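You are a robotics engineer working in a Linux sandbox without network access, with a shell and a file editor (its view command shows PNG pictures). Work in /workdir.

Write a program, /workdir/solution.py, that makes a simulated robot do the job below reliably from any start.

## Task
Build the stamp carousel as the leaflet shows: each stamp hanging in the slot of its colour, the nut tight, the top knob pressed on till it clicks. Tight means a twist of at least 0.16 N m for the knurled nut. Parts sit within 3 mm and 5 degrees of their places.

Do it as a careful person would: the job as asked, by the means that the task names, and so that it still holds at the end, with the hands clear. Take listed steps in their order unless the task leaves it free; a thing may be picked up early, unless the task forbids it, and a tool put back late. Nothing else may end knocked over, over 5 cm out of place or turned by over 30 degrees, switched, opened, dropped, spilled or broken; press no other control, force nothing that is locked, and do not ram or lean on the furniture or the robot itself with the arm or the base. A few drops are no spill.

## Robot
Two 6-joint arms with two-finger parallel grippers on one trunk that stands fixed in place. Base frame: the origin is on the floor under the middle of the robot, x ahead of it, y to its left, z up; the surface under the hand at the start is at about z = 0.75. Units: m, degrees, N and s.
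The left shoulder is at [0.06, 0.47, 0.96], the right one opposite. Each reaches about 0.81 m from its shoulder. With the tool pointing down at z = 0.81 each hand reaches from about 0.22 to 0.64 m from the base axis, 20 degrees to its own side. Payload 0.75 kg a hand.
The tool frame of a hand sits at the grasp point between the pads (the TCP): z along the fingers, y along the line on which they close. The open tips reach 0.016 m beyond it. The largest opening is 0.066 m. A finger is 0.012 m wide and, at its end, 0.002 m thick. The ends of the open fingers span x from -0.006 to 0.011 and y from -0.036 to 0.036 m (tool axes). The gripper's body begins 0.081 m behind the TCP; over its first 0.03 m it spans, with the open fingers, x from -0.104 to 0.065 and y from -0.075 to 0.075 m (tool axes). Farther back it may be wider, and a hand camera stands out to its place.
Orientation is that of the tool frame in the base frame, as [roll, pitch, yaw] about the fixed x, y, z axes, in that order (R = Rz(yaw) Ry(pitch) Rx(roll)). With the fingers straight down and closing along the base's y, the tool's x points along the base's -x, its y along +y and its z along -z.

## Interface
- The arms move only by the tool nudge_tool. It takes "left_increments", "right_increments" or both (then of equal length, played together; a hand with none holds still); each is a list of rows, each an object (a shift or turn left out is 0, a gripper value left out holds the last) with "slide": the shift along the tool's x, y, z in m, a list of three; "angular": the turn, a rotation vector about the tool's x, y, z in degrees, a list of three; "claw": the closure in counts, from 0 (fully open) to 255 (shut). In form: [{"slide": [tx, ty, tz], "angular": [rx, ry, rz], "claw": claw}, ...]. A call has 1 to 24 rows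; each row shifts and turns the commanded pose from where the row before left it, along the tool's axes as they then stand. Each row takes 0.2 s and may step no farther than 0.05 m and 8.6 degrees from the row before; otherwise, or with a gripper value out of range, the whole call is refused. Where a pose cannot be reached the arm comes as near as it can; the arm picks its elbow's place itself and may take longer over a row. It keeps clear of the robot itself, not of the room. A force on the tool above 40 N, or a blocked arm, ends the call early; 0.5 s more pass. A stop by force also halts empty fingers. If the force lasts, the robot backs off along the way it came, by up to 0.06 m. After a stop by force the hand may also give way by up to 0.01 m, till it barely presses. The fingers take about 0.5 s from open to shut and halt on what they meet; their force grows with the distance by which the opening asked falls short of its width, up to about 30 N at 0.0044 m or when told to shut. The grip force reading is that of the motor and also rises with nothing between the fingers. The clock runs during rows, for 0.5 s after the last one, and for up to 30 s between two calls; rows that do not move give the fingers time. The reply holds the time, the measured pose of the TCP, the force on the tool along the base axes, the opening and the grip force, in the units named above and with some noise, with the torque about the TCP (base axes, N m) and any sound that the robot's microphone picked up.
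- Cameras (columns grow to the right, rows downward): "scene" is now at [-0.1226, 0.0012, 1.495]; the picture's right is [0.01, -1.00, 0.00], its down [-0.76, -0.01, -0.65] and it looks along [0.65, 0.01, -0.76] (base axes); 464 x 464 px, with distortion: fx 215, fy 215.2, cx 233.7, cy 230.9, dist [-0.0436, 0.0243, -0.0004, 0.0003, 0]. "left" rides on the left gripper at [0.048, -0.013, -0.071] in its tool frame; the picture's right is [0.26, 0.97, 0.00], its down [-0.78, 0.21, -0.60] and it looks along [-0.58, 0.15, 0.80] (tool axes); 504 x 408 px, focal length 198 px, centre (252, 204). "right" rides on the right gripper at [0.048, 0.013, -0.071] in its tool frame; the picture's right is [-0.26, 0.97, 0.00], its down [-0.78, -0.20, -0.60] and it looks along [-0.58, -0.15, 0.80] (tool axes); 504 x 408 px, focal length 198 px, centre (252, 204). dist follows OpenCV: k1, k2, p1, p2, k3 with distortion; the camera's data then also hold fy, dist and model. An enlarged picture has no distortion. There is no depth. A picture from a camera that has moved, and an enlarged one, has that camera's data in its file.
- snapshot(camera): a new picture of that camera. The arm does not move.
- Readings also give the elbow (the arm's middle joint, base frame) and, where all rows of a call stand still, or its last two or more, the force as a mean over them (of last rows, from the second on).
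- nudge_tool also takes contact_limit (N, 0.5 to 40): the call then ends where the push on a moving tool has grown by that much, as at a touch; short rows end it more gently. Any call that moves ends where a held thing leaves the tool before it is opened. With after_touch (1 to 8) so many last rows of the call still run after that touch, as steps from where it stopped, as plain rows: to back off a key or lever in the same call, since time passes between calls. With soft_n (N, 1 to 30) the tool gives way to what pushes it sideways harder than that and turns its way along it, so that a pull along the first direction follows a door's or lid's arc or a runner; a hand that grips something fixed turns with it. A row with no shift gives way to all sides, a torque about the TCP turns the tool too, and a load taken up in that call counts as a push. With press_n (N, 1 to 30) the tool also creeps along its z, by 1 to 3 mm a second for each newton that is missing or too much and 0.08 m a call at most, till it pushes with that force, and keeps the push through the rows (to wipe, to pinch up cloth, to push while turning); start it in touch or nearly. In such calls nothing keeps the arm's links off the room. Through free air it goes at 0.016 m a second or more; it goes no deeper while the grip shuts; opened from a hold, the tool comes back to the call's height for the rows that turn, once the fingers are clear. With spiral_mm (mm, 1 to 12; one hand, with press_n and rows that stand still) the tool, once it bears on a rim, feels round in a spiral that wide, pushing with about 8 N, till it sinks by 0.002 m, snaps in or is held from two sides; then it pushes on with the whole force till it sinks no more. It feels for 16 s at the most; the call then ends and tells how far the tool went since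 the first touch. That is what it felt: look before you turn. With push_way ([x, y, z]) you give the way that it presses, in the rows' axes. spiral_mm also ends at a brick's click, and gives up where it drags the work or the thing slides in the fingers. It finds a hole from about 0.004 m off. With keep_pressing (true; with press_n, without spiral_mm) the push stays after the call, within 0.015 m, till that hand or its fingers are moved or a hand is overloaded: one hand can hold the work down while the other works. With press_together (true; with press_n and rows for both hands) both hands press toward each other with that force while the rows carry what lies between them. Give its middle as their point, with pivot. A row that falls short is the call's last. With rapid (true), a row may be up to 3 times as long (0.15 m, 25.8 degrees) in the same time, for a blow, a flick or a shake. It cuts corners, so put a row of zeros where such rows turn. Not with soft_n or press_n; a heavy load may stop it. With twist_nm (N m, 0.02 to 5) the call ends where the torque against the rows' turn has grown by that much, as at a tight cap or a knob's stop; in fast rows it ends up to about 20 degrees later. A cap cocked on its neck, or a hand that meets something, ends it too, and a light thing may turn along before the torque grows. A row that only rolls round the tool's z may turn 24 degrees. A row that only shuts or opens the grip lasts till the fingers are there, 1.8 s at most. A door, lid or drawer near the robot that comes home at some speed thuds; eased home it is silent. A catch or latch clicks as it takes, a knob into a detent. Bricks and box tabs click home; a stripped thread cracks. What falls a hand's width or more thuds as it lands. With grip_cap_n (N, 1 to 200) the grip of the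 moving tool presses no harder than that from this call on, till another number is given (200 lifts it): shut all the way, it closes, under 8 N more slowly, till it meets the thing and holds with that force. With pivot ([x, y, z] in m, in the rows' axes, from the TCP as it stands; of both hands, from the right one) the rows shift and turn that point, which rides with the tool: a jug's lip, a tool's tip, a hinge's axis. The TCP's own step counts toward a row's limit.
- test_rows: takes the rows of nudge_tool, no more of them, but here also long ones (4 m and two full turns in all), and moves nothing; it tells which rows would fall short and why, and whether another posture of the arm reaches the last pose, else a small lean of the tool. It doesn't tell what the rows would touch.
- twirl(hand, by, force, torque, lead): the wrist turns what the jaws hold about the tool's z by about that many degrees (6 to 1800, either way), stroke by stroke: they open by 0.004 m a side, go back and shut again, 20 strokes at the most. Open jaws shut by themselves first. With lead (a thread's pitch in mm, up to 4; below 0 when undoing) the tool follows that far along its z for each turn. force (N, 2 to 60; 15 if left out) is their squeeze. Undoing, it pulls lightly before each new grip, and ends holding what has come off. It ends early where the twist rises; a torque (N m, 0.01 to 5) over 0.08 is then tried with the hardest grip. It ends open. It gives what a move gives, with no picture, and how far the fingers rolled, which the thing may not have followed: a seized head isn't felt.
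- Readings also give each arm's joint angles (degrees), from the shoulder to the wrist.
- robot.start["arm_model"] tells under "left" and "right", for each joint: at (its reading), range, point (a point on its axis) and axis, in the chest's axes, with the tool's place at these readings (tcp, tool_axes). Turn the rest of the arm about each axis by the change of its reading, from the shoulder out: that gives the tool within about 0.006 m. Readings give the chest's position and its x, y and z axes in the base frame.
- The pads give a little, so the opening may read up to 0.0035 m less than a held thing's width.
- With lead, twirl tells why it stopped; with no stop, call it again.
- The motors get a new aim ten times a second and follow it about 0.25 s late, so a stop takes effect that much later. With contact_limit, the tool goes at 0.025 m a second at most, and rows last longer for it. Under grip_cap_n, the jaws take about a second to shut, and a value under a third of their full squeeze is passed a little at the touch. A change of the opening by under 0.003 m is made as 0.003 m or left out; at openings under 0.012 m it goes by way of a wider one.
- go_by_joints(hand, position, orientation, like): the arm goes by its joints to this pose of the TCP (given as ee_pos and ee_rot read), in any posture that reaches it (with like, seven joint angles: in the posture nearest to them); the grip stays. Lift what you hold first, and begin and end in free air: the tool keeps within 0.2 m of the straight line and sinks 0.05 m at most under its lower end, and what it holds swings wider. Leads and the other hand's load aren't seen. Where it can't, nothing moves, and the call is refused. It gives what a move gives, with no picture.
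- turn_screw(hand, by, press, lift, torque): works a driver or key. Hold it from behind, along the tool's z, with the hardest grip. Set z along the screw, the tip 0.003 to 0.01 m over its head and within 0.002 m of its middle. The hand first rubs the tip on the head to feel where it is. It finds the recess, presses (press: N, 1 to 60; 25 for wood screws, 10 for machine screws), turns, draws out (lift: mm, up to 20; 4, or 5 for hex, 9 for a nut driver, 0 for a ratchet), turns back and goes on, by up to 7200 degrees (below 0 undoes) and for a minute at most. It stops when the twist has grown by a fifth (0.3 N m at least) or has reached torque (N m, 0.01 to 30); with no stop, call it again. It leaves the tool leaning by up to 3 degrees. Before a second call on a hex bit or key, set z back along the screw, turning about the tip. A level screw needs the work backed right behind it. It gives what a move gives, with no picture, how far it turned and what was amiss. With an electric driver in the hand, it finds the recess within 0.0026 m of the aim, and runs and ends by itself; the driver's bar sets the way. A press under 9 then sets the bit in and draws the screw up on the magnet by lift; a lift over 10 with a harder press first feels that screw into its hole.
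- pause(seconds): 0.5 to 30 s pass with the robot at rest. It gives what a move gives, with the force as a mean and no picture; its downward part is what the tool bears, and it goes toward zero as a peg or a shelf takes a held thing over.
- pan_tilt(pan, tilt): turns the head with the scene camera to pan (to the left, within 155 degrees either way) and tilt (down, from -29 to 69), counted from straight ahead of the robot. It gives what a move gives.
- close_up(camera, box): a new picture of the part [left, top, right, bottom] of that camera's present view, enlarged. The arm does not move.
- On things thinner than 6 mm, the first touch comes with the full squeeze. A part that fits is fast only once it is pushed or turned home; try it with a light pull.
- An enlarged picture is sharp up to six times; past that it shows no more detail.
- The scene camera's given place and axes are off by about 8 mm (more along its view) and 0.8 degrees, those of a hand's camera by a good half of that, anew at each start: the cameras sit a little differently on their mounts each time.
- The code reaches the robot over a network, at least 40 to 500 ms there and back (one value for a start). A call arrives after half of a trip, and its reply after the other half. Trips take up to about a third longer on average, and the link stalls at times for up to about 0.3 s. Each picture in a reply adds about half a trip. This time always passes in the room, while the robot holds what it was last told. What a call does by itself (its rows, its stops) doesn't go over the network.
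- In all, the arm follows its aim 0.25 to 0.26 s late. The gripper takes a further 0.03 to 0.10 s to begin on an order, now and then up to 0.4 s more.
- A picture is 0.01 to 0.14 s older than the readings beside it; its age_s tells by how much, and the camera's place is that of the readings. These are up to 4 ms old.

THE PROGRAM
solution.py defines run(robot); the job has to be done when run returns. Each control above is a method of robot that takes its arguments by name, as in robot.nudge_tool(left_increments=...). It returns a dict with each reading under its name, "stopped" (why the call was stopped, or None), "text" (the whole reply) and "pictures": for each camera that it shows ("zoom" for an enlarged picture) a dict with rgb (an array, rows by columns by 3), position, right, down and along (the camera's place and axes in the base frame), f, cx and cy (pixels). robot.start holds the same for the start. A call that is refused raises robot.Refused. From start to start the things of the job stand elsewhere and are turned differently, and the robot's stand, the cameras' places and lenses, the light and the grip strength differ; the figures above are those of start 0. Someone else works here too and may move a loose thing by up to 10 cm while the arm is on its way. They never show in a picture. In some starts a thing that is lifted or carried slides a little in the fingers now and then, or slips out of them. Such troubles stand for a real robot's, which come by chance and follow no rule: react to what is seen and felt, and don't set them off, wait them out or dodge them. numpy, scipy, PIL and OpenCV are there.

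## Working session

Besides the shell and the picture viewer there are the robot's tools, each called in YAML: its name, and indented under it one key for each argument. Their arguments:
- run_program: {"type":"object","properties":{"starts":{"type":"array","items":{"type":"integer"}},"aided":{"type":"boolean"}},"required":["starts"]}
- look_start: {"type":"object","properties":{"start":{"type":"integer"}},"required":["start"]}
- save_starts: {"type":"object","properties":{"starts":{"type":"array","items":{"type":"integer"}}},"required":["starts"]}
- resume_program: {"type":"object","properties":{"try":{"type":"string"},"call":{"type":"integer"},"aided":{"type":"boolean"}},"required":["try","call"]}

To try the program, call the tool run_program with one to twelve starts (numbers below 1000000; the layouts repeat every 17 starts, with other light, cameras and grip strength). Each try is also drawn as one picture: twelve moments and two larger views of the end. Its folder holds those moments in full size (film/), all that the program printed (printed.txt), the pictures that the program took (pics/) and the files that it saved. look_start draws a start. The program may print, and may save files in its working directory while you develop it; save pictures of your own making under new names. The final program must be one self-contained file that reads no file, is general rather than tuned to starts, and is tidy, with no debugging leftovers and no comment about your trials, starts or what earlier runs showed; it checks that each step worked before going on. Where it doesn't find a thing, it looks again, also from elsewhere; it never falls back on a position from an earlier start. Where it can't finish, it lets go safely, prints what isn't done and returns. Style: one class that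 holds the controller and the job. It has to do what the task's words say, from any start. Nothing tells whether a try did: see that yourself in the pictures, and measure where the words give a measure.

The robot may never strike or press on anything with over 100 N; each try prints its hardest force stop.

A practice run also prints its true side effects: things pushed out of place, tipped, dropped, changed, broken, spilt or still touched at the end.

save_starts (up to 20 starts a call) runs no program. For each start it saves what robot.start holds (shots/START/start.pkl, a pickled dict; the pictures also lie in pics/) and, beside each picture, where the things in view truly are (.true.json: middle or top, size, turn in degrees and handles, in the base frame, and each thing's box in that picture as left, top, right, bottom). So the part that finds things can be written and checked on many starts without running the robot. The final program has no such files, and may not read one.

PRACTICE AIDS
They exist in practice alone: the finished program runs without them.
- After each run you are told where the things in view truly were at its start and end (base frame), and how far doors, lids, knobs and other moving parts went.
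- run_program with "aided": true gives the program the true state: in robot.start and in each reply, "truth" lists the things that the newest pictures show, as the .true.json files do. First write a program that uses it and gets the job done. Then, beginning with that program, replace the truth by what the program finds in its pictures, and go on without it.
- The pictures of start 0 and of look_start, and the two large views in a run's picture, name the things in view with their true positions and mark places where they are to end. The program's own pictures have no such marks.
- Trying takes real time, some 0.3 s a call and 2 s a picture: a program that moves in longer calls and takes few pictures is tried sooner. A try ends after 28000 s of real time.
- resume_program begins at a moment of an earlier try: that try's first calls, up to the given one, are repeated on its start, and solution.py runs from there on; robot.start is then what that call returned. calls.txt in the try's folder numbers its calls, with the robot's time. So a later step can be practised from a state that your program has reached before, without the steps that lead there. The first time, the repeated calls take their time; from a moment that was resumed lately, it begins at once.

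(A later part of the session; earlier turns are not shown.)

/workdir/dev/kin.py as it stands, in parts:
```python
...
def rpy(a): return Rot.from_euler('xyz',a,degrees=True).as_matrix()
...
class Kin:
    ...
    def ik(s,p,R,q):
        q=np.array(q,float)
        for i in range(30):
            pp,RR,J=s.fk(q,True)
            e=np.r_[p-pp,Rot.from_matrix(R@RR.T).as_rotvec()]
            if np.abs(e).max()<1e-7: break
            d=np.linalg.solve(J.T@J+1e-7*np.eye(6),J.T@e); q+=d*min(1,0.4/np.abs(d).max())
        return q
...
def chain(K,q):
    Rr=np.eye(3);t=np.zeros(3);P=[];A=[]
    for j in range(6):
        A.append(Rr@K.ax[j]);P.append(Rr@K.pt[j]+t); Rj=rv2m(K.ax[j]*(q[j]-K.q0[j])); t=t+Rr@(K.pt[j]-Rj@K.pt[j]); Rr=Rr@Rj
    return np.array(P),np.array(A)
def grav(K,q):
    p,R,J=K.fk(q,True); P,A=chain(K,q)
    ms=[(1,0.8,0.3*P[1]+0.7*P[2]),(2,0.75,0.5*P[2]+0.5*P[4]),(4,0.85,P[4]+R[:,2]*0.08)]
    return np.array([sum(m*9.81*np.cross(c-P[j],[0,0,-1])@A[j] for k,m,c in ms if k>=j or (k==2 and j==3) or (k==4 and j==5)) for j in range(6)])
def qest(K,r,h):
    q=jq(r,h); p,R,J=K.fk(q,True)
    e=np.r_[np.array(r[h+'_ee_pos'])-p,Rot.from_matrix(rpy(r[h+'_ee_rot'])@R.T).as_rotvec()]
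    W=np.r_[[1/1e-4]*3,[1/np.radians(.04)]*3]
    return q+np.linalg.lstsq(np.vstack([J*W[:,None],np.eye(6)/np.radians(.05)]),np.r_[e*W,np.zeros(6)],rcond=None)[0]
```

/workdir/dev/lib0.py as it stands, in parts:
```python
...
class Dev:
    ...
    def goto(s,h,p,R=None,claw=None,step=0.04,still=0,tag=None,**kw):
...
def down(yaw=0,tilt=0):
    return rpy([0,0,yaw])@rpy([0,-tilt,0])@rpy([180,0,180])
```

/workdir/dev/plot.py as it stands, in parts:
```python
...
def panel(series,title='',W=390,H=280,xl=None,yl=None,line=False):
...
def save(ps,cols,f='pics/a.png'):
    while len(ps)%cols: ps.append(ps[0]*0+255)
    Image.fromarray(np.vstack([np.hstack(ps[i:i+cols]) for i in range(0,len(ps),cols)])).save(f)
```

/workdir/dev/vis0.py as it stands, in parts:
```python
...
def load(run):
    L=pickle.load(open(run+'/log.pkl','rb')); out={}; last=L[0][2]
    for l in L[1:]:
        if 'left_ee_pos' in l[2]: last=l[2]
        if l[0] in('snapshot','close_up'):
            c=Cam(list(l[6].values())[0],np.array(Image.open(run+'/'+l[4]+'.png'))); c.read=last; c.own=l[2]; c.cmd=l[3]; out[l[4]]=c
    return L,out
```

View /workdir/pics/a.png

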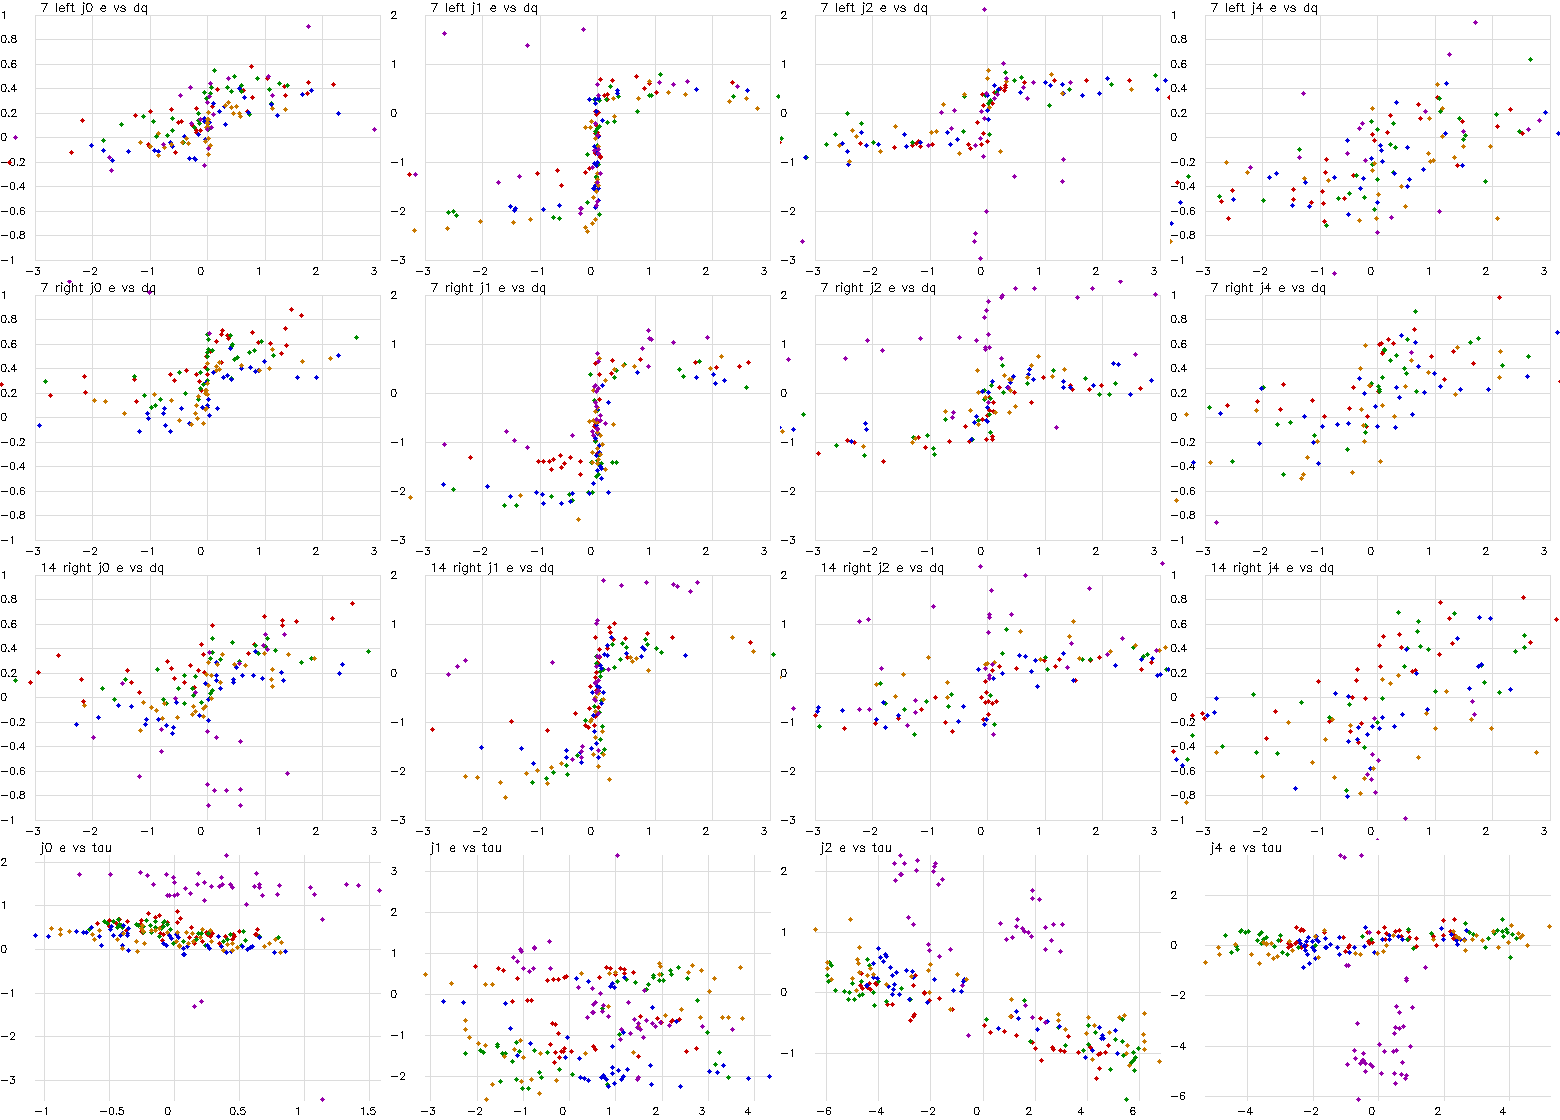

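```bash
cd /workdir; cat > dev/an4.py <<'EOF'
import pickle,sys; sys.path.insert(0,'dev')
from kin import *; from plot import *
np.set_printoptions(suppress=True,precision=2,linewidth=200)
D={}
for s in (7,14):
  L=pickle.load(open(f'runs/007_start{s}/log.pkl','rb')); st=L[0][2]
  for h in ('left','right'):
    K=Kin(st['arm_model'][h],np.array(st['chest position'])); rows=[]
    for l in L[1:]:
        r=l[2]; q=qest(K,r,h); qc=K.ik(*l[3][h],q); P,A=chain(K,q)
        tau=np.r_[np.cross(A[:3],P[4]-P[:3])@r[h+'_ft_force'],A[3:]@r[h+'_torque']]
        rows.append(np.r_[np.degrees(q),np.degrees(qc-q),tau,grav(K,q),l[0]=='pause',r['clock'],l[4][0] if l[4] else 0])
    D[s,h]=np.array(rows)
pickle.dump(D,open('dev/fric.pkl','wb'))
ps=[]
for key in [(7,'right'),(14,'left')]:
    A=D[key]
    for j in (0,1,2,4): ps.append(panel([(A[k*42:k*42+42,12+j],A[k*42:k*42+42,6+j]) for k in range(4)],f'j{j} e vs tau'))
    for j in (0,1,2,4):
        dq=np.diff(A[:,j]); m=A[1:,24]==0
        ps.append(panel([(dq[m&(np.arange(len(m))//42==k)],A[1:,12+j][m&(np.arange(len(m))//42==k)]) for k in range(4)],f'j{j} tau vs dq',xl=(-3,3)))
save(ps,4)
A=D[7,'right']
for i in range(42*3,42*4):
    print(A[i,24:].round(1),A[i,:6]-A[i-1,:6],A[i,6:12])
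EOF
python3 dev/an4.py
```

```text
[  0.  192.3  12. ] [ 26.15  15.6  -42.77  -0.51  20.9    0.69] [ 0.49  0.68 -0.86 -1.01  0.12  0.36]
[  1.  194.1   0. ] [ 0.05  0.21 -0.46 -0.    0.2  -0.02] [ 0.44  0.47 -0.4  -1.01 -0.08  0.38]
[  0.  195.7   4. ] [-0.19  0.15  0.3   0.91 -1.22 -1.04] [ 0.1   0.25  0.37 -1.11 -0.33  0.48]
[  1.  196.9   0. ] [-0.02  0.01  0.06  0.06 -0.01 -0.03] [ 0.12  0.24  0.31 -1.17 -0.32  0.51]
[  1.  199.7   0. ] [-0.02  0.02  0.08 -0.   -0.06 -0.01] [ 0.14  0.23  0.23 -1.17 -0.26  0.52]
[  0.  200.7   1. ] [-0.03  0.09  1.35 -0.36 -0.44  0.38] [ 0.2  -1.05  0.49 -0.88 -0.45  0.49]
[  0.  201.7   1. ] [ 0.9  -0.07 -1.31 -0.9   2.13  1.45] [ 0.38  0.06 -1.   -1.1   0.54  0.77]
[  0.  202.7   1. ] [-0.48  0.06  0.89  0.75 -1.33 -1.51] [-0.02 -1.26  0.75 -0.62 -0.5   0.13]
[  0.  204.2   4. ] [-0.02 -0.04  0.14 -0.05 -0.14  0.48] [ 0.22 -0.38 -0.4  -1.06  0.26  0.37]
[  0.  205.2   1. ] [ 0.   -0.02 -0.73 -0.17  1.35 -0.01] [ 0.28 -0.6  -0.37 -1.04  0.18  0.23]
[  0.  206.8   4. ] [ 2.15  0.14  1.13 -2.07 -2.11  3.24] [ 0.48 -1.56  0.33 -1.33  0.06  0.91]
[  1.  208.1   0. ] [ 0.01 -0.04  0.09  0.01 -0.08 -0.05] [ 0.48 -1.52  0.24 -1.34  0.13  0.96]
[  1.  210.8   0. ] [ 0.03 -0.06  0.1  -0.01 -0.02  0.02] [ 0.45 -1.45  0.14 -1.33  0.15  0.94]
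[  0.  212.4   4. ] [-1.78 -0.1   0.49  0.68 -0.2  -2.12] [ 0.13 -1.42 -0.27 -0.87  0.59  0.58]
[  0.  213.4   1. ] [-0.02  0.65 -5.1   0.66  3.63 -0.16] [ 0.07  0.54 -0.67 -0.31  0.38 -0.09]
[  0.  214.6   2. ] [-0.27  1.96 -0.29  1.78 -1.04 -1.3 ] [-0.06  0.5  -0.35 -0.53 -0.19  0.  ]
[  0.  215.5   1. ] [ 0.15  0.06  0.39 -2.45 -0.28  1.57] [ 0.42 -0.87  0.05 -1.13  0.07  0.56]
[  0.  217.1   4. ] [-0.06  0.01  0.38  1.25  0.09 -0.79] [-0.05 -1.35  0.28 -0.55  0.1   0.2 ]
[  0.  218.3   2. ] [-0.16 -0.08 -0.16  0.63  0.5  -0.91] [ 0.17 -0.56 -0.64 -1.24  0.25  0.56]
[  1.  219.6   0. ] [-0.02  0.   -0.12  0.07  0.04 -0.08] [ 0.2  -0.57 -0.53 -1.31  0.21  0.64]
[  1.  222.3   0. ] [-0.03 -0.04 -0.07 -0.   -0.01 -0.02] [ 0.23 -0.52 -0.46 -1.31  0.23  0.66]
[  0.  223.9   4. ] [-0.91 -1.33  4.95  1.41 -3.32 -1.52] [ 0.18 -2.09  0.22 -1.3   0.02  0.74]
[  0.  225.5   4. ] [ 1.65 -0.13 -2.17 -4.    1.4   4.02] [ 0.46 -0.57 -1.1  -1.07  0.57  0.68]
[  0.  226.8   2. ] [-0.63  0.   -0.16  1.79  0.89 -1.6 ] [ 0.14 -1.44  0.   -1.23  0.37  0.51]
[  0.  228.4   4. ] [-0.04  0.46 -3.56  0.11  2.13 -0.17] [ 0.22  0.57 -0.8  -0.81  0.32  0.15]
[  0.  229.7   2. ] [-0.03  4.39 -9.38 -0.01  5.69 -0.09] [ 0.07  0.67 -1.13 -0.88  0.76  0.3 ]
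[  0.  230.7   1. ] [ 0.15 -0.33  5.07 -0.49 -3.49  0.77] [ 0.38 -2.58  1.04 -0.77 -0.68  0.41]
[  1. 232.   0.] [ 0.02 -0.37  0.54 -0.   -0.31  0.01] [ 0.37 -2.21  0.49 -0.77 -0.37  0.4 ]
[  1.  234.7   0. ] [ 0.02 -0.1   0.09 -0.   -0.    0.01] [ 0.34 -2.11  0.4  -0.77 -0.37  0.39]
[  0.  235.7   1. ] [  0.2   -7.26  15.79  -1.99 -10.29   2.08] [ 0.39 -2.44  1.21 -1.15 -0.72  0.84]
[  0.  236.7   1. ] [-0.2   2.15 -8.91  1.78  6.01 -2.51] [ 0.03  0.75 -1.19 -0.75  0.78  0.22]
[  0.  237.9   1. ] [ 0.    0.28  0.7   0.25 -0.23  0.52] [ 0.18 -0.65  0.31 -0.8  -0.2   0.41]
[  0. 239.   2.] [-0.17 -0.    0.38  0.98 -0.3  -1.01] [-0.01 -0.3  -0.39 -0.78  0.4   0.17]
[  0. 240.   1.] [ 0.   -0.01 -0.03 -0.08  0.3   0.13] [ 0.44 -0.8  -0.1  -1.3   0.01  0.73]
[  0. 241.   1.] [ 0.6   0.03 -1.25 -1.02  0.58  0.3 ] [ 0.43  0.69 -0.92 -0.87  0.46  0.31]
[  1.  242.3   0. ] [ 0.05  0.15 -0.25 -0.12  0.08  0.07] [ 0.37  0.54 -0.67 -0.75  0.39  0.25]
[  1. 245.   0.] [ 0.03  0.03 -0.06  0.    0.03  0.01] [ 0.35  0.51 -0.61 -0.75  0.36  0.23]
[  0. 246.   1.] [ 1.08  0.29 -0.17 -1.12  0.05  1.41] [ 0.4   0.49  0.46 -1.03 -0.36  0.56]
[  0. 247.   1.] [-1.43  4.67 -7.48  1.43  4.12 -2.45] [ 0.04  0.39 -0.34 -0.39  0.01 -0.23]
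[  0.  248.6   4. ] [ 1.13 -3.26  5.71 -0.25 -0.24  1.96] [ 0.55 -2.12  0.4  -1.18 -0.07  0.93]
[  0.  249.7   2. ] [-1.97 -0.09  0.76  1.26 -2.91 -1.04] [ 0.14 -1.21  0.56 -0.97 -0.37  0.61]
[  0.  250.7   1. ] [ 0.21 -0.01  0.41 -0.32 -1.29 -0.73] [ 0.45 -1.14  0.27 -1.15 -0.46  0.34]
```

View /workdir/pics/a.png

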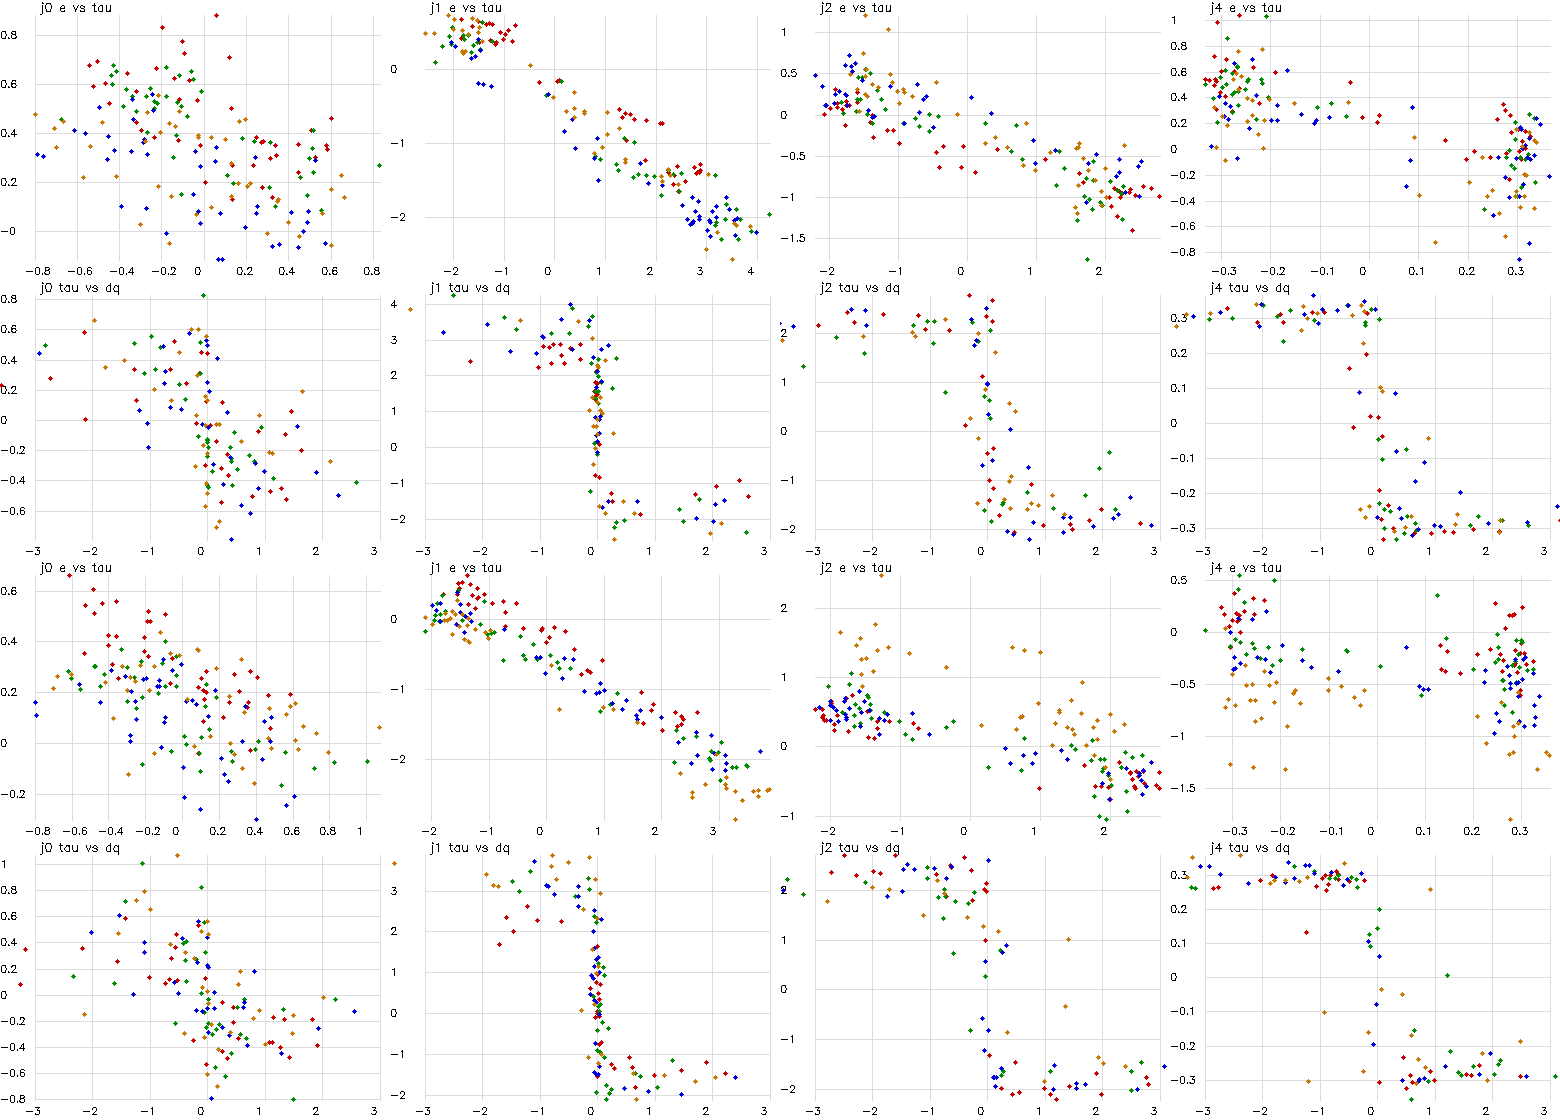

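```bash
cd /workdir; cat dev/lib0.py > solution.py; cat >> solution.py <<'EOF'
def run(robot):
    d=Dev(robot)
    d.goto('right',[0.52,-0.47,0.95],down(0,20)); d.goto('right',[0.52,-0.46,0.95],still=4)
    def st(v,n,tag,**kw):
        for i in range(n):
            d.goto('right',d.cmd['right'][0]+v,tag=tag,**kw)
    st([0,0.0003,0],20,'y.3')
    st([0,0,0],6,'zero')
    st([0,0.001,0],12,'y1')
    st([0,0.001,0],12,'y1s',still=2)
    st([0,0.003,0],8,'y3',still=2)
    st([0.01,0,0.01],2,'pre')
    st([0.0003,0,0.0003],20,'xz.3')
    st([0.002,0,0.002],10,'xz2',still=2)
    for i in range(12):
        d.goto('right',d.cmd['right'][0],rpy([0,0,0.1])@d.cmd['right'][1],tag='yaw.1')
    d.save()
EOF
cat > dev/an5.py <<'EOF'
import pickle,sys,glob; sys.path.insert(0,'dev')
from kin import *
np.set_printoptions(suppress=True,precision=2,linewidth=200)
L=pickle.load(open(sorted(glob.glob('runs/*/log.pkl'))[-1],'rb')); st=L[0][2]; h='right'
K=Kin(st['arm_model'][h],np.array(st['chest position'])); qp=0; pp=0
for l in L[1:]:
    r=l[2]; q=qest(K,r,h); qc=K.ik(*l[3][h],q); p=np.array(r[h+'_ee_pos'])
    print(l[4],(p-pp)*1e3,np.degrees(q-qp),np.degrees(qc-q)); qp=q; pp=p
EOF
```

```text
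(no output)
```

run_program:
  starts: [0]

```text
start 0: the program ran to its end; ended at 103 s after 104 calls; force stops 0; side effects: none; picture: runs/008_start0/film.png
truly, at the start (base frame, m): carousel foot middle [0.494, -0.01, 0.839], turned -68.0 degrees; short sleeve middle [0.375, -0.424, 0.773], turned 49.0 degrees; large slotted disc middle [0.472, 0.395, 0.764], turned -88.0 degrees; knob stamp middle [0.428, -0.317, 0.781], turned -70.0 degrees; knob stamp middle [0.381, -0.13, 0.781], turned -174.0 degrees; knob stamp middle [0.513, -0.257, 0.781], turned -16.0 degrees; knob stamp middle [0.458, -0.412, 0.781], turned 74.0 degrees; knob stamp middle [0.397, -0.264, 0.781], turned -150.0 degrees; knob stamp middle [0.525, -0.138, 0.781], turned 23.0 degrees; long sleeve middle [0.469, -0.362, 0.78], turned 140.0 degrees; small slotted disc middle [0.454, 0.24, 0.764], turned -2.0 degrees; knob stamp middle [0.334, -0.207, 0.776], turned -102.0 degrees; knob stamp middle [0.513, -0.201, 0.781], turned -53.0 degrees; knob stamp middle [0.455, -0.145, 0.781], turned -16.0 degrees; knob stamp middle [0.579, -0.322, 0.776], turned 66.0 degrees; knob stamp middle [0.482, -0.306, 0.781], turned 147.0 degrees
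truly, at the end (base frame, m): carousel foot middle [0.494, -0.01, 0.839], turned -68.0 degrees; short sleeve middle [0.375, -0.424, 0.773], turned 49.0 degrees; large slotted disc middle [0.472, 0.395, 0.764], turned -88.0 degrees; knob stamp middle [0.428, -0.317, 0.781], turned -70.0 degrees; knob stamp middle [0.381, -0.13, 0.781], turned -174.0 degrees; knob stamp middle [0.513, -0.257, 0.781], turned -16.0 degrees; knob stamp middle [0.458, -0.412, 0.781], turned 74.0 degrees; knob stamp middle [0.397, -0.264, 0.781], turned -150.0 degrees; knob stamp middle [0.525, -0.138, 0.781], turned 23.0 degrees; long sleeve middle [0.469, -0.362, 0.78], turned 140.0 degrees; small slotted disc middle [0.454, 0.24, 0.764], turned -2.0 degrees; knob stamp middle [0.334, -0.207, 0.776], turned -102.0 degrees; knob stamp middle [0.513, -0.201, 0.781], turned -53.0 degrees; knob stamp middle [0.455, -0.145, 0.781], turned -16.0 degrees; knob stamp middle [0.579, -0.322, 0.776], turned 66.0 degrees; knob stamp middle [0.482, -0.306, 0.781], turned 147.0 degrees
```

```bash
cd /workdir; python3 dev/an5.py
```

```text
None [ 515.3 -469.3  953.2] [ -0.22   9.42 100.97   0.97  50.27  -0.98] [ 0.24  0.74 -0.23 -0.98 -1.12  0.96]
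None [1.9 7.7 0.7] [ 1.05  0.09 -0.17 -0.24 -0.36  1.41] [ 0.66  0.67 -0.09 -1.4  -0.75  1.36]
y.3 [0.4 0.4 0.1] [ 0.06  0.03 -0.05 -0.03 -0.05  0.08] [ 0.64  0.64 -0.05 -1.39 -0.7   1.33]
y.3 [ 0.5  0.5 -0.7] [ 0.06  0.11  0.   -0.01 -0.16  0.08] [ 0.62  0.52 -0.05 -1.4  -0.54  1.3 ]
y.3 [ 0.3  1.1 -0.8] [ 0.17  0.14 -0.05 -0.09 -0.04  0.21] [ 0.5   0.39 -0.   -1.33 -0.5   1.15]
y.3 [0.1 0.2 0. ] [ 0.03  0.    0.01 -0.02 -0.05  0.06] [ 0.51  0.39 -0.02 -1.33 -0.45  1.14]
y.3 [0.1 1.2 0.1] [ 0.18  0.   -0.02 -0.09  0.    0.22] [ 0.37  0.39  0.   -1.26 -0.45  0.97]
y.3 [ 0.   0.1 -0.1] [ 0.01  0.01  0.    0.   -0.01  0.  ] [ 0.41  0.38 -0.   -1.28 -0.44  1.02]
y.3 [ 0.1  0.1 -0.2] [ 0.01  0.04 -0.02  0.   -0.01  0.  ] [ 0.44  0.34  0.01 -1.31 -0.43  1.07]
y.3 [ 0.1  0.1 -0.1] [ 0.01  0.02 -0.01  0.   -0.01  0.  ] [ 0.47  0.32  0.02 -1.33 -0.42  1.12]
y.3 [ 0.2  1.  -0.3] [ 0.16  0.05 -0.02 -0.09 -0.03  0.2 ] [ 0.36  0.27  0.04 -1.26 -0.38  0.97]
y.3 [0.  0.1 0. ] [ 0.01  0.   -0.    0.   -0.    0.  ] [ 0.39  0.27  0.03 -1.28 -0.38  1.02]
y.3 [ 0.   0.  -0.1] [ 0.   -0.    0.03  0.   -0.05 -0.  ] [ 0.44  0.27  0.   -1.3  -0.33  1.08]
y.3 [0.1 0.1 0. ] [ 0.01  0.01 -0.01  0.   -0.    0.  ] [ 0.47  0.26  0.01 -1.32 -0.32  1.12]
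y.3 [-0.2  1.  -0.2] [ 0.16 -0.    0.03 -0.09 -0.01  0.21] [ 0.36  0.27 -0.02 -1.25 -0.31  0.97]
y.3 [0.1 0.1 0. ] [ 0.01  0.01 -0.01  0.   -0.    0.  ] [ 0.39  0.26 -0.01 -1.27 -0.3   1.02]
y.3 [ 0.   0.  -0.1] [ 0.01  0.02 -0.01 -0.04  0.    0.02] [ 0.42  0.24 -0.   -1.25 -0.31  1.05]
y.3 [0.  1.1 0.1] [ 0.16 -0.01 -0.01 -0.08  0.01  0.2 ] [ 0.31  0.24  0.   -1.19 -0.31  0.91]
y.3 [ 0.   0.1 -0.1] [ 0.02  0.01  0.   -0.01 -0.01  0.02] [ 0.33  0.24 -0.   -1.2  -0.3   0.95]
y.3 [ 0.   0.  -0.2] [ 0.    0.02  0.01  0.   -0.01 -0.  ] [ 0.38  0.22 -0.01 -1.22 -0.29  1.  ]
y.3 [-0.1  0.1 -0.1] [ 0.02 -0.01  0.04 -0.01 -0.05 -0.05] [ 0.4   0.23 -0.06 -1.23 -0.24  1.1 ]
y.3 [ 0.1  1.  -0.1] [ 0.15  0.02 -0.01 -0.1  -0.01  0.3 ] [ 0.29  0.21 -0.05 -1.16 -0.22  0.85]
zero [ 0.   0.1 -0.2] [ 0.02  0.    0.04 -0.01 -0.04  0.02] [ 0.27  0.21 -0.09 -1.15 -0.18  0.84]
zero [-0.1  0.  -0.1] [ 0.   -0.    0.02  0.   -0.    0.  ] [ 0.27  0.21 -0.1  -1.15 -0.18  0.84]
zero [ 0.   0.1 -0.1] [ 0.02  0.01  0.   -0.01 -0.01 -0.05] [ 0.26  0.2  -0.11 -1.14 -0.17  0.88]
zero [ 0.  -0.1 -0.2] [-0.01  0.03 -0.01 -0.    0.03 -0.01] [ 0.27  0.17 -0.1  -1.14 -0.2   0.89]
zero [-0.1  0.  -0.1] [ 0.   -0.    0.02  0.   -0.    0.  ] [ 0.27  0.17 -0.11 -1.14 -0.2   0.89]
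zero [ 0.   0.1 -0.1] [ 0.01 -0.    0.03  0.   -0.05  0.  ] [ 0.26  0.17 -0.14 -1.14 -0.15  0.88]
y1 [0.  0.1 0. ] [ 0.    0.   -0.    0.01 -0.    0.06] [ 0.4   0.18 -0.15 -1.22 -0.14  1.01]
y1 [0.  1.2 0. ] [ 0.19  0.02 -0.02 -0.11  0.01  0.27] [ 0.36  0.16 -0.14 -1.17 -0.14  0.92]
y1 [-0.2  1.2  0. ] [ 0.18 -0.02  0.02 -0.09  0.01  0.22] [ 0.32  0.19 -0.17 -1.15 -0.14  0.88]
y1 [0.2 0.2 0.1] [ 0.02 -0.   -0.01  0.   -0.05  0.01] [ 0.45  0.2  -0.18 -1.22 -0.09  1.05]
y1 [0.1 1.3 0.1] [ 0.19  0.02 -0.05 -0.08  0.03  0.22] [ 0.4   0.19 -0.14 -1.2  -0.11  1.01]
y1 [0.2 1.2 0. ] [ 0.16  0.03 -0.03 -0.03 -0.01  0.18] [ 0.39  0.17 -0.12 -1.23 -0.09  1.01]
y1 [0.  0.1 0. ] [ 0.02  0.   -0.   -0.04 -0.    0.03] [ 0.52  0.18 -0.13 -1.26 -0.08  1.16]
y1 [-0.2  1.8 -0.1] [ 0.27 -0.    0.02 -0.13 -0.    0.37] [ 0.39  0.19 -0.16 -1.19 -0.07  0.98]
y1 [-0.4  1.   0. ] [ 0.16 -0.04  0.05 -0.09  0.02  0.21] [ 0.37  0.24 -0.22 -1.17 -0.08  0.95]
y1 [ 0.2  1.2 -0.1] [ 0.16  0.04 -0.03 -0.03 -0.02  0.18] [ 0.37  0.21 -0.21 -1.2  -0.05  0.95]
y1 [-0.2  1.3 -0.1] [ 0.19 -0.    0.02 -0.08 -0.    0.22] [ 0.32  0.23 -0.25 -1.18 -0.04  0.91]
y1 [0.1 0.7 0.1] [ 0.09  0.01 -0.02  0.   -0.    0.13] [ 0.37  0.23 -0.24 -1.25 -0.03  0.96]
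y1s [0.1 1.3 0. ] [ 0.19  0.03 -0.05 -0.08  0.04  0.22] [ 0.33  0.22 -0.21 -1.23 -0.06  0.91]
y1s [0.  1.4 0.4] [ 0.2  -0.03 -0.03 -0.08  0.03  0.22] [ 0.28  0.26 -0.2  -1.21 -0.08  0.87]
y1s [0.1 0.3 0. ] [ 0.04  0.03 -0.04 -0.02  0.02  0.07] [ 0.38  0.24 -0.17 -1.26 -0.09  0.98]
y1s [ 0.1  1.2 -0.1] [ 0.18  0.04 -0.03 -0.09 -0.    0.21] [ 0.35  0.21 -0.16 -1.24 -0.07  0.94]
y1s [0.2 1.1 0.2] [ 0.17  0.01 -0.05 -0.09  0.    0.21] [ 0.33  0.22 -0.13 -1.21 -0.06  0.91]
y1s [0.1 0.3 0.1] [ 0.03  0.02 -0.05  0.01  0.03  0.01] [ 0.44  0.21 -0.11 -1.28 -0.08  1.08]
y1s [-0.1  1.2 -0.2] [ 0.2   0.02  0.01 -0.16 -0.01  0.29] [ 0.39  0.21 -0.14 -1.19 -0.06  0.96]
y1s [0.2 1.1 0.4] [ 0.17 -0.02 -0.03 -0.09 -0.03  0.21] [ 0.36  0.24 -0.12 -1.16 -0.02  0.93]
y1s [-0.2  1.  -0.2] [ 0.13  0.    0.03  0.01 -0.01  0.15] [ 0.38  0.26 -0.17 -1.23  0.01  0.96]
y1s [0. 1. 0.] [ 0.17  0.04 -0.06 -0.13  0.08  0.23] [ 0.36  0.23 -0.13 -1.17 -0.06  0.91]
y1s [0.  1.9 0. ] [ 0.29  0.01 -0.03 -0.15 -0.    0.34] [ 0.22  0.24 -0.13 -1.08 -0.04  0.75]
y1s [-0.1  1.1  0.2] [ 0.15 -0.   -0.02 -0.03  0.03  0.17] [ 0.22  0.26 -0.13 -1.11 -0.05  0.75]
y3 [0.1 2.2 0.1] [ 0.32  0.04 -0.07 -0.15  0.02  0.3 ] [ 0.33  0.27 -0.14 -1.15 -0.03  0.98]
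y3 [-0.2  3.1  0.1] [ 0.46  0.   -0.02 -0.22  0.01  0.58] [ 0.3   0.33 -0.2  -1.12  0.    0.93]
y3 [-0.3  2.8  0.2] [ 0.42 -0.   -0.04 -0.2   0.05  0.61] [ 0.32  0.39 -0.26 -1.11  0.    0.85]
y3 [ 0.2  2.8 -1. ] [ 0.39  0.21 -0.13 -0.16  0.05  0.45] [ 0.36  0.25 -0.22 -1.14  0.    0.93]
y3 [0.  3.1 0.1] [ 0.43  0.03 -0.05 -0.15 -0.    0.44] [ 0.36  0.29 -0.27 -1.18  0.06  1.01]
y3 [-0.4  2.8  0.3] [ 0.43  0.01 -0.08 -0.22  0.12  0.62] [ 0.36  0.35 -0.3  -1.15 -0.    0.91]
y3 [-0.1  3.1 -0.6] [ 0.45  0.1  -0.03 -0.21 -0.04  0.57] [ 0.34  0.33 -0.38 -1.13  0.1   0.86]
y3 [0.  2.8 0. ] [ 0.41  0.06 -0.08 -0.19  0.02  0.5 ] [ 0.37  0.35 -0.42 -1.13  0.14  0.88]
pre [ 8.4  0.9 10.1] [-0.02  0.88 -3.28  0.01  2.42 -0.21] [ 0.16  0.6  -0.76 -0.9   0.2   0.59]
pre [10.2  0.1  9. ] [-0.18  1.31 -3.67  0.09  2.35 -0.41] [ 0.12  0.53 -0.87 -0.78  0.36  0.53]
xz.3 [ 0.5 -0.2  0.8] [-0.05  0.07 -0.26  0.07  0.22 -0.04] [ 0.17  0.5  -0.72 -0.84  0.22  0.56]
xz.3 [0.2 0.  0.2] [-0.    0.02 -0.07 -0.    0.03 -0.  ] [ 0.16  0.52 -0.77 -0.83  0.27  0.55]
xz.3 [0.2 0.2 1.2] [ 0.01 -0.02 -0.2   0.05  0.21 -0.02] [ 0.15  0.59 -0.69 -0.88  0.14  0.55]
xz.3 [ 0.5 -0.2  0.7] [-0.03  0.03 -0.18 -0.01  0.12 -0.02] [ 0.17  0.59 -0.62 -0.86  0.09  0.56]
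xz.3 [0.7 0.1 0.6] [ 0.    0.12 -0.31  0.    0.24 -0.  ] [ 0.16  0.51 -0.43 -0.86 -0.07  0.55]
xz.3 [ 1.4  0.3 -0.1] [ 0.02  0.27 -0.36 -0.04  0.07  0.03] [ 0.13  0.28 -0.19 -0.81 -0.07  0.51]
xz.3 [0.3 0.1 0.1] [-0.01  0.02 -0.04  0.05 -0.02 -0.02] [ 0.13  0.3  -0.26 -0.85  0.03  0.52]
xz.3 [0.1 0.  0.2] [-0.    0.04 -0.1   0.    0.09 -0.  ] [ 0.13  0.3  -0.28 -0.85  0.01  0.51]
xz.3 [-0.3 -0.1 -0.1] [-0.    0.   -0.01 -0.03  0.11  0.01] [ 0.12  0.34 -0.39 -0.81 -0.02  0.48]
xz.3 [0.4 0.  0.4] [-0.01  0.01 -0.08  0.03 -0.02  0.04] [ 0.13  0.37 -0.43 -0.84  0.07  0.43]
xz.3 [0.1 0.  0.2] [-0.    0.02 -0.08  0.    0.08 -0.  ] [ 0.12  0.39 -0.47 -0.83  0.07  0.42]
xz.3 [0.3 0.  0.5] [-0.    0.02 -0.12 -0.    0.09 -0.  ] [ 0.12  0.41 -0.46 -0.82  0.05  0.41]
xz.3 [ 0.2 -0.1  0. ] [-0.    0.04 -0.06 -0.04  0.02 -0.05] [ 0.12  0.41 -0.52 -0.78  0.11  0.45]
xz.3 [ 0.2 -0.1  0.2] [-0.02  0.02 -0.05  0.    0.02  0.05] [ 0.13  0.43 -0.59 -0.77  0.17  0.39]
xz.3 [0.2 0.1 0.4] [ 0.01  0.01 -0.08  0.    0.04  0.  ] [ 0.12  0.47 -0.63 -0.77  0.2   0.37]
xz.3 [ 1.2 -0.2 -0.4] [-0.04  0.25 -0.31  0.01  0.11 -0.12] [ 0.15  0.26 -0.44 -0.77  0.17  0.48]
xz.3 [ 0.6 -0.2  0.7] [-0.03  0.06 -0.21 -0.01  0.13 -0.02] [ 0.18  0.23 -0.34 -0.76  0.12  0.49]
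xz.3 [0.2 0.1 0.2] [ 0.01  0.03 -0.1   0.    0.08  0.  ] [ 0.16  0.24 -0.36 -0.76  0.12  0.47]
xz.3 [0.5 0.1 0.7] [ 0.    0.06 -0.21  0.    0.13 -0.  ] [ 0.15  0.23 -0.27 -0.75  0.06  0.46]
xz.3 [ 0.  -0.1  0.1] [-0.01  0.   -0.03 -0.    0.05 -0.01] [ 0.15  0.27 -0.36 -0.75  0.09  0.46]
xz2 [1.5 0.2 2.6] [-0.    0.14 -0.7   0.01  0.53  0.04] [ 0.12  0.41 -0.46 -0.72  0.07  0.33]
xz2 [2. 0. 2.] [-0.03  0.28 -0.8   0.01  0.51 -0.04] [ 0.11  0.41 -0.46 -0.69  0.08  0.28]
xz2 [2.  0.3 2.2] [ 0.01  0.3  -0.88 -0.03  0.6  -0.09] [ 0.06  0.39 -0.4  -0.63  0.    0.29]
xz2 [1.7 0.3 2.1] [ 0.01  0.21 -0.7   0.    0.44 -0.01] [ 0.01  0.47 -0.51 -0.59  0.08  0.22]
xz2 [ 2.5 -0.7  1.3] [-0.12  0.44 -0.92  0.03  0.53 -0.23] [ 0.09  0.33 -0.42 -0.59  0.07  0.36]
xz2 [2.1 0.3 1.7] [-0.    0.32 -0.79  0.01  0.44  0.04] [ 0.05  0.31 -0.47 -0.57  0.16  0.24]
xz2 [ 3.2 -0.5  2.2] [-0.13  0.53 -1.23  0.1   0.73 -0.3 ] [ 0.15  0.09 -0.09 -0.63 -0.03  0.46]
xz2 [1.9 0.3 2.6] [ 0.01  0.27 -0.88  0.    0.57 -0.01] [ 0.1   0.14 -0.06 -0.6  -0.06  0.39]
xz2 [1.8 0.4 1.6] [ 0.01  0.32 -0.79  0.01  0.49  0.05] [ 0.05  0.14 -0.14 -0.58 -0.01  0.26]
xz2 [2.  0.1 1.5] [-0.01  0.34 -0.8  -0.    0.47 -0.07] [ 0.03  0.13 -0.21 -0.54  0.06  0.26]
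yaw.1 [0.2 0.  0.2] [-0.01  0.04 -0.09  0.    0.04  0.05] [ 0.02  0.09 -0.11 -0.5   0.01  0.08]
yaw.1 [ 0.  -0.1  0.1] [-0.01  0.   -0.03 -0.    0.05 -0.01] [ 0.01  0.08 -0.08 -0.46 -0.05 -0.04]
yaw.1 [-0.1  0.1  0.7] [ 0.01  0.01 -0.17  0.01  0.24 -0.  ] [-0.01  0.06  0.1  -0.42 -0.29 -0.17]
yaw.1 [0.1 0.  0.2] [-0.   -0.   -0.02 -0.    0.01 -0.  ] [-0.03  0.06  0.13 -0.38 -0.31 -0.3 ]
yaw.1 [0.2 0.  0.1] [ 0.    0.02 -0.05 -0.02 -0.02 -0.48] [-0.04  0.04  0.18 -0.32 -0.3   0.05]
yaw.1 [0. 0. 0.] [0. 0. 0. 0. 0. 0.] [-0.06  0.04  0.18 -0.27 -0.31 -0.08]
yaw.1 [ 0.1  0.  -0.1] [-0.    0.02 -0.01 -0.   -0.01 -0.  ] [-0.07  0.02  0.2  -0.23 -0.3  -0.21]
yaw.1 [0. 0. 0.] [0. 0. 0. 0. 0. 0.] [-0.09  0.01  0.2  -0.18 -0.31 -0.34]
yaw.1 [ 0.  -0.1 -0.1] [-0.01  0.02 -0.01 -0.    0.01 -0.  ] [-0.09 -0.01  0.22 -0.14 -0.32 -0.46]
yaw.1 [0.1 0.  0. ] [-0.    0.01 -0.01  0.02 -0.01 -0.45] [-0.1  -0.02  0.23 -0.11 -0.32 -0.14]
yaw.1 [0.2 0.  0.1] [-0.02  0.01 -0.03  0.04 -0.01 -0.02] [-0.1  -0.04  0.27 -0.11 -0.32 -0.25]
yaw.1 [0. 0. 0.] [0. 0. 0. 0. 0. 0.] [-0.12 -0.04  0.27 -0.07 -0.33 -0.38]
```

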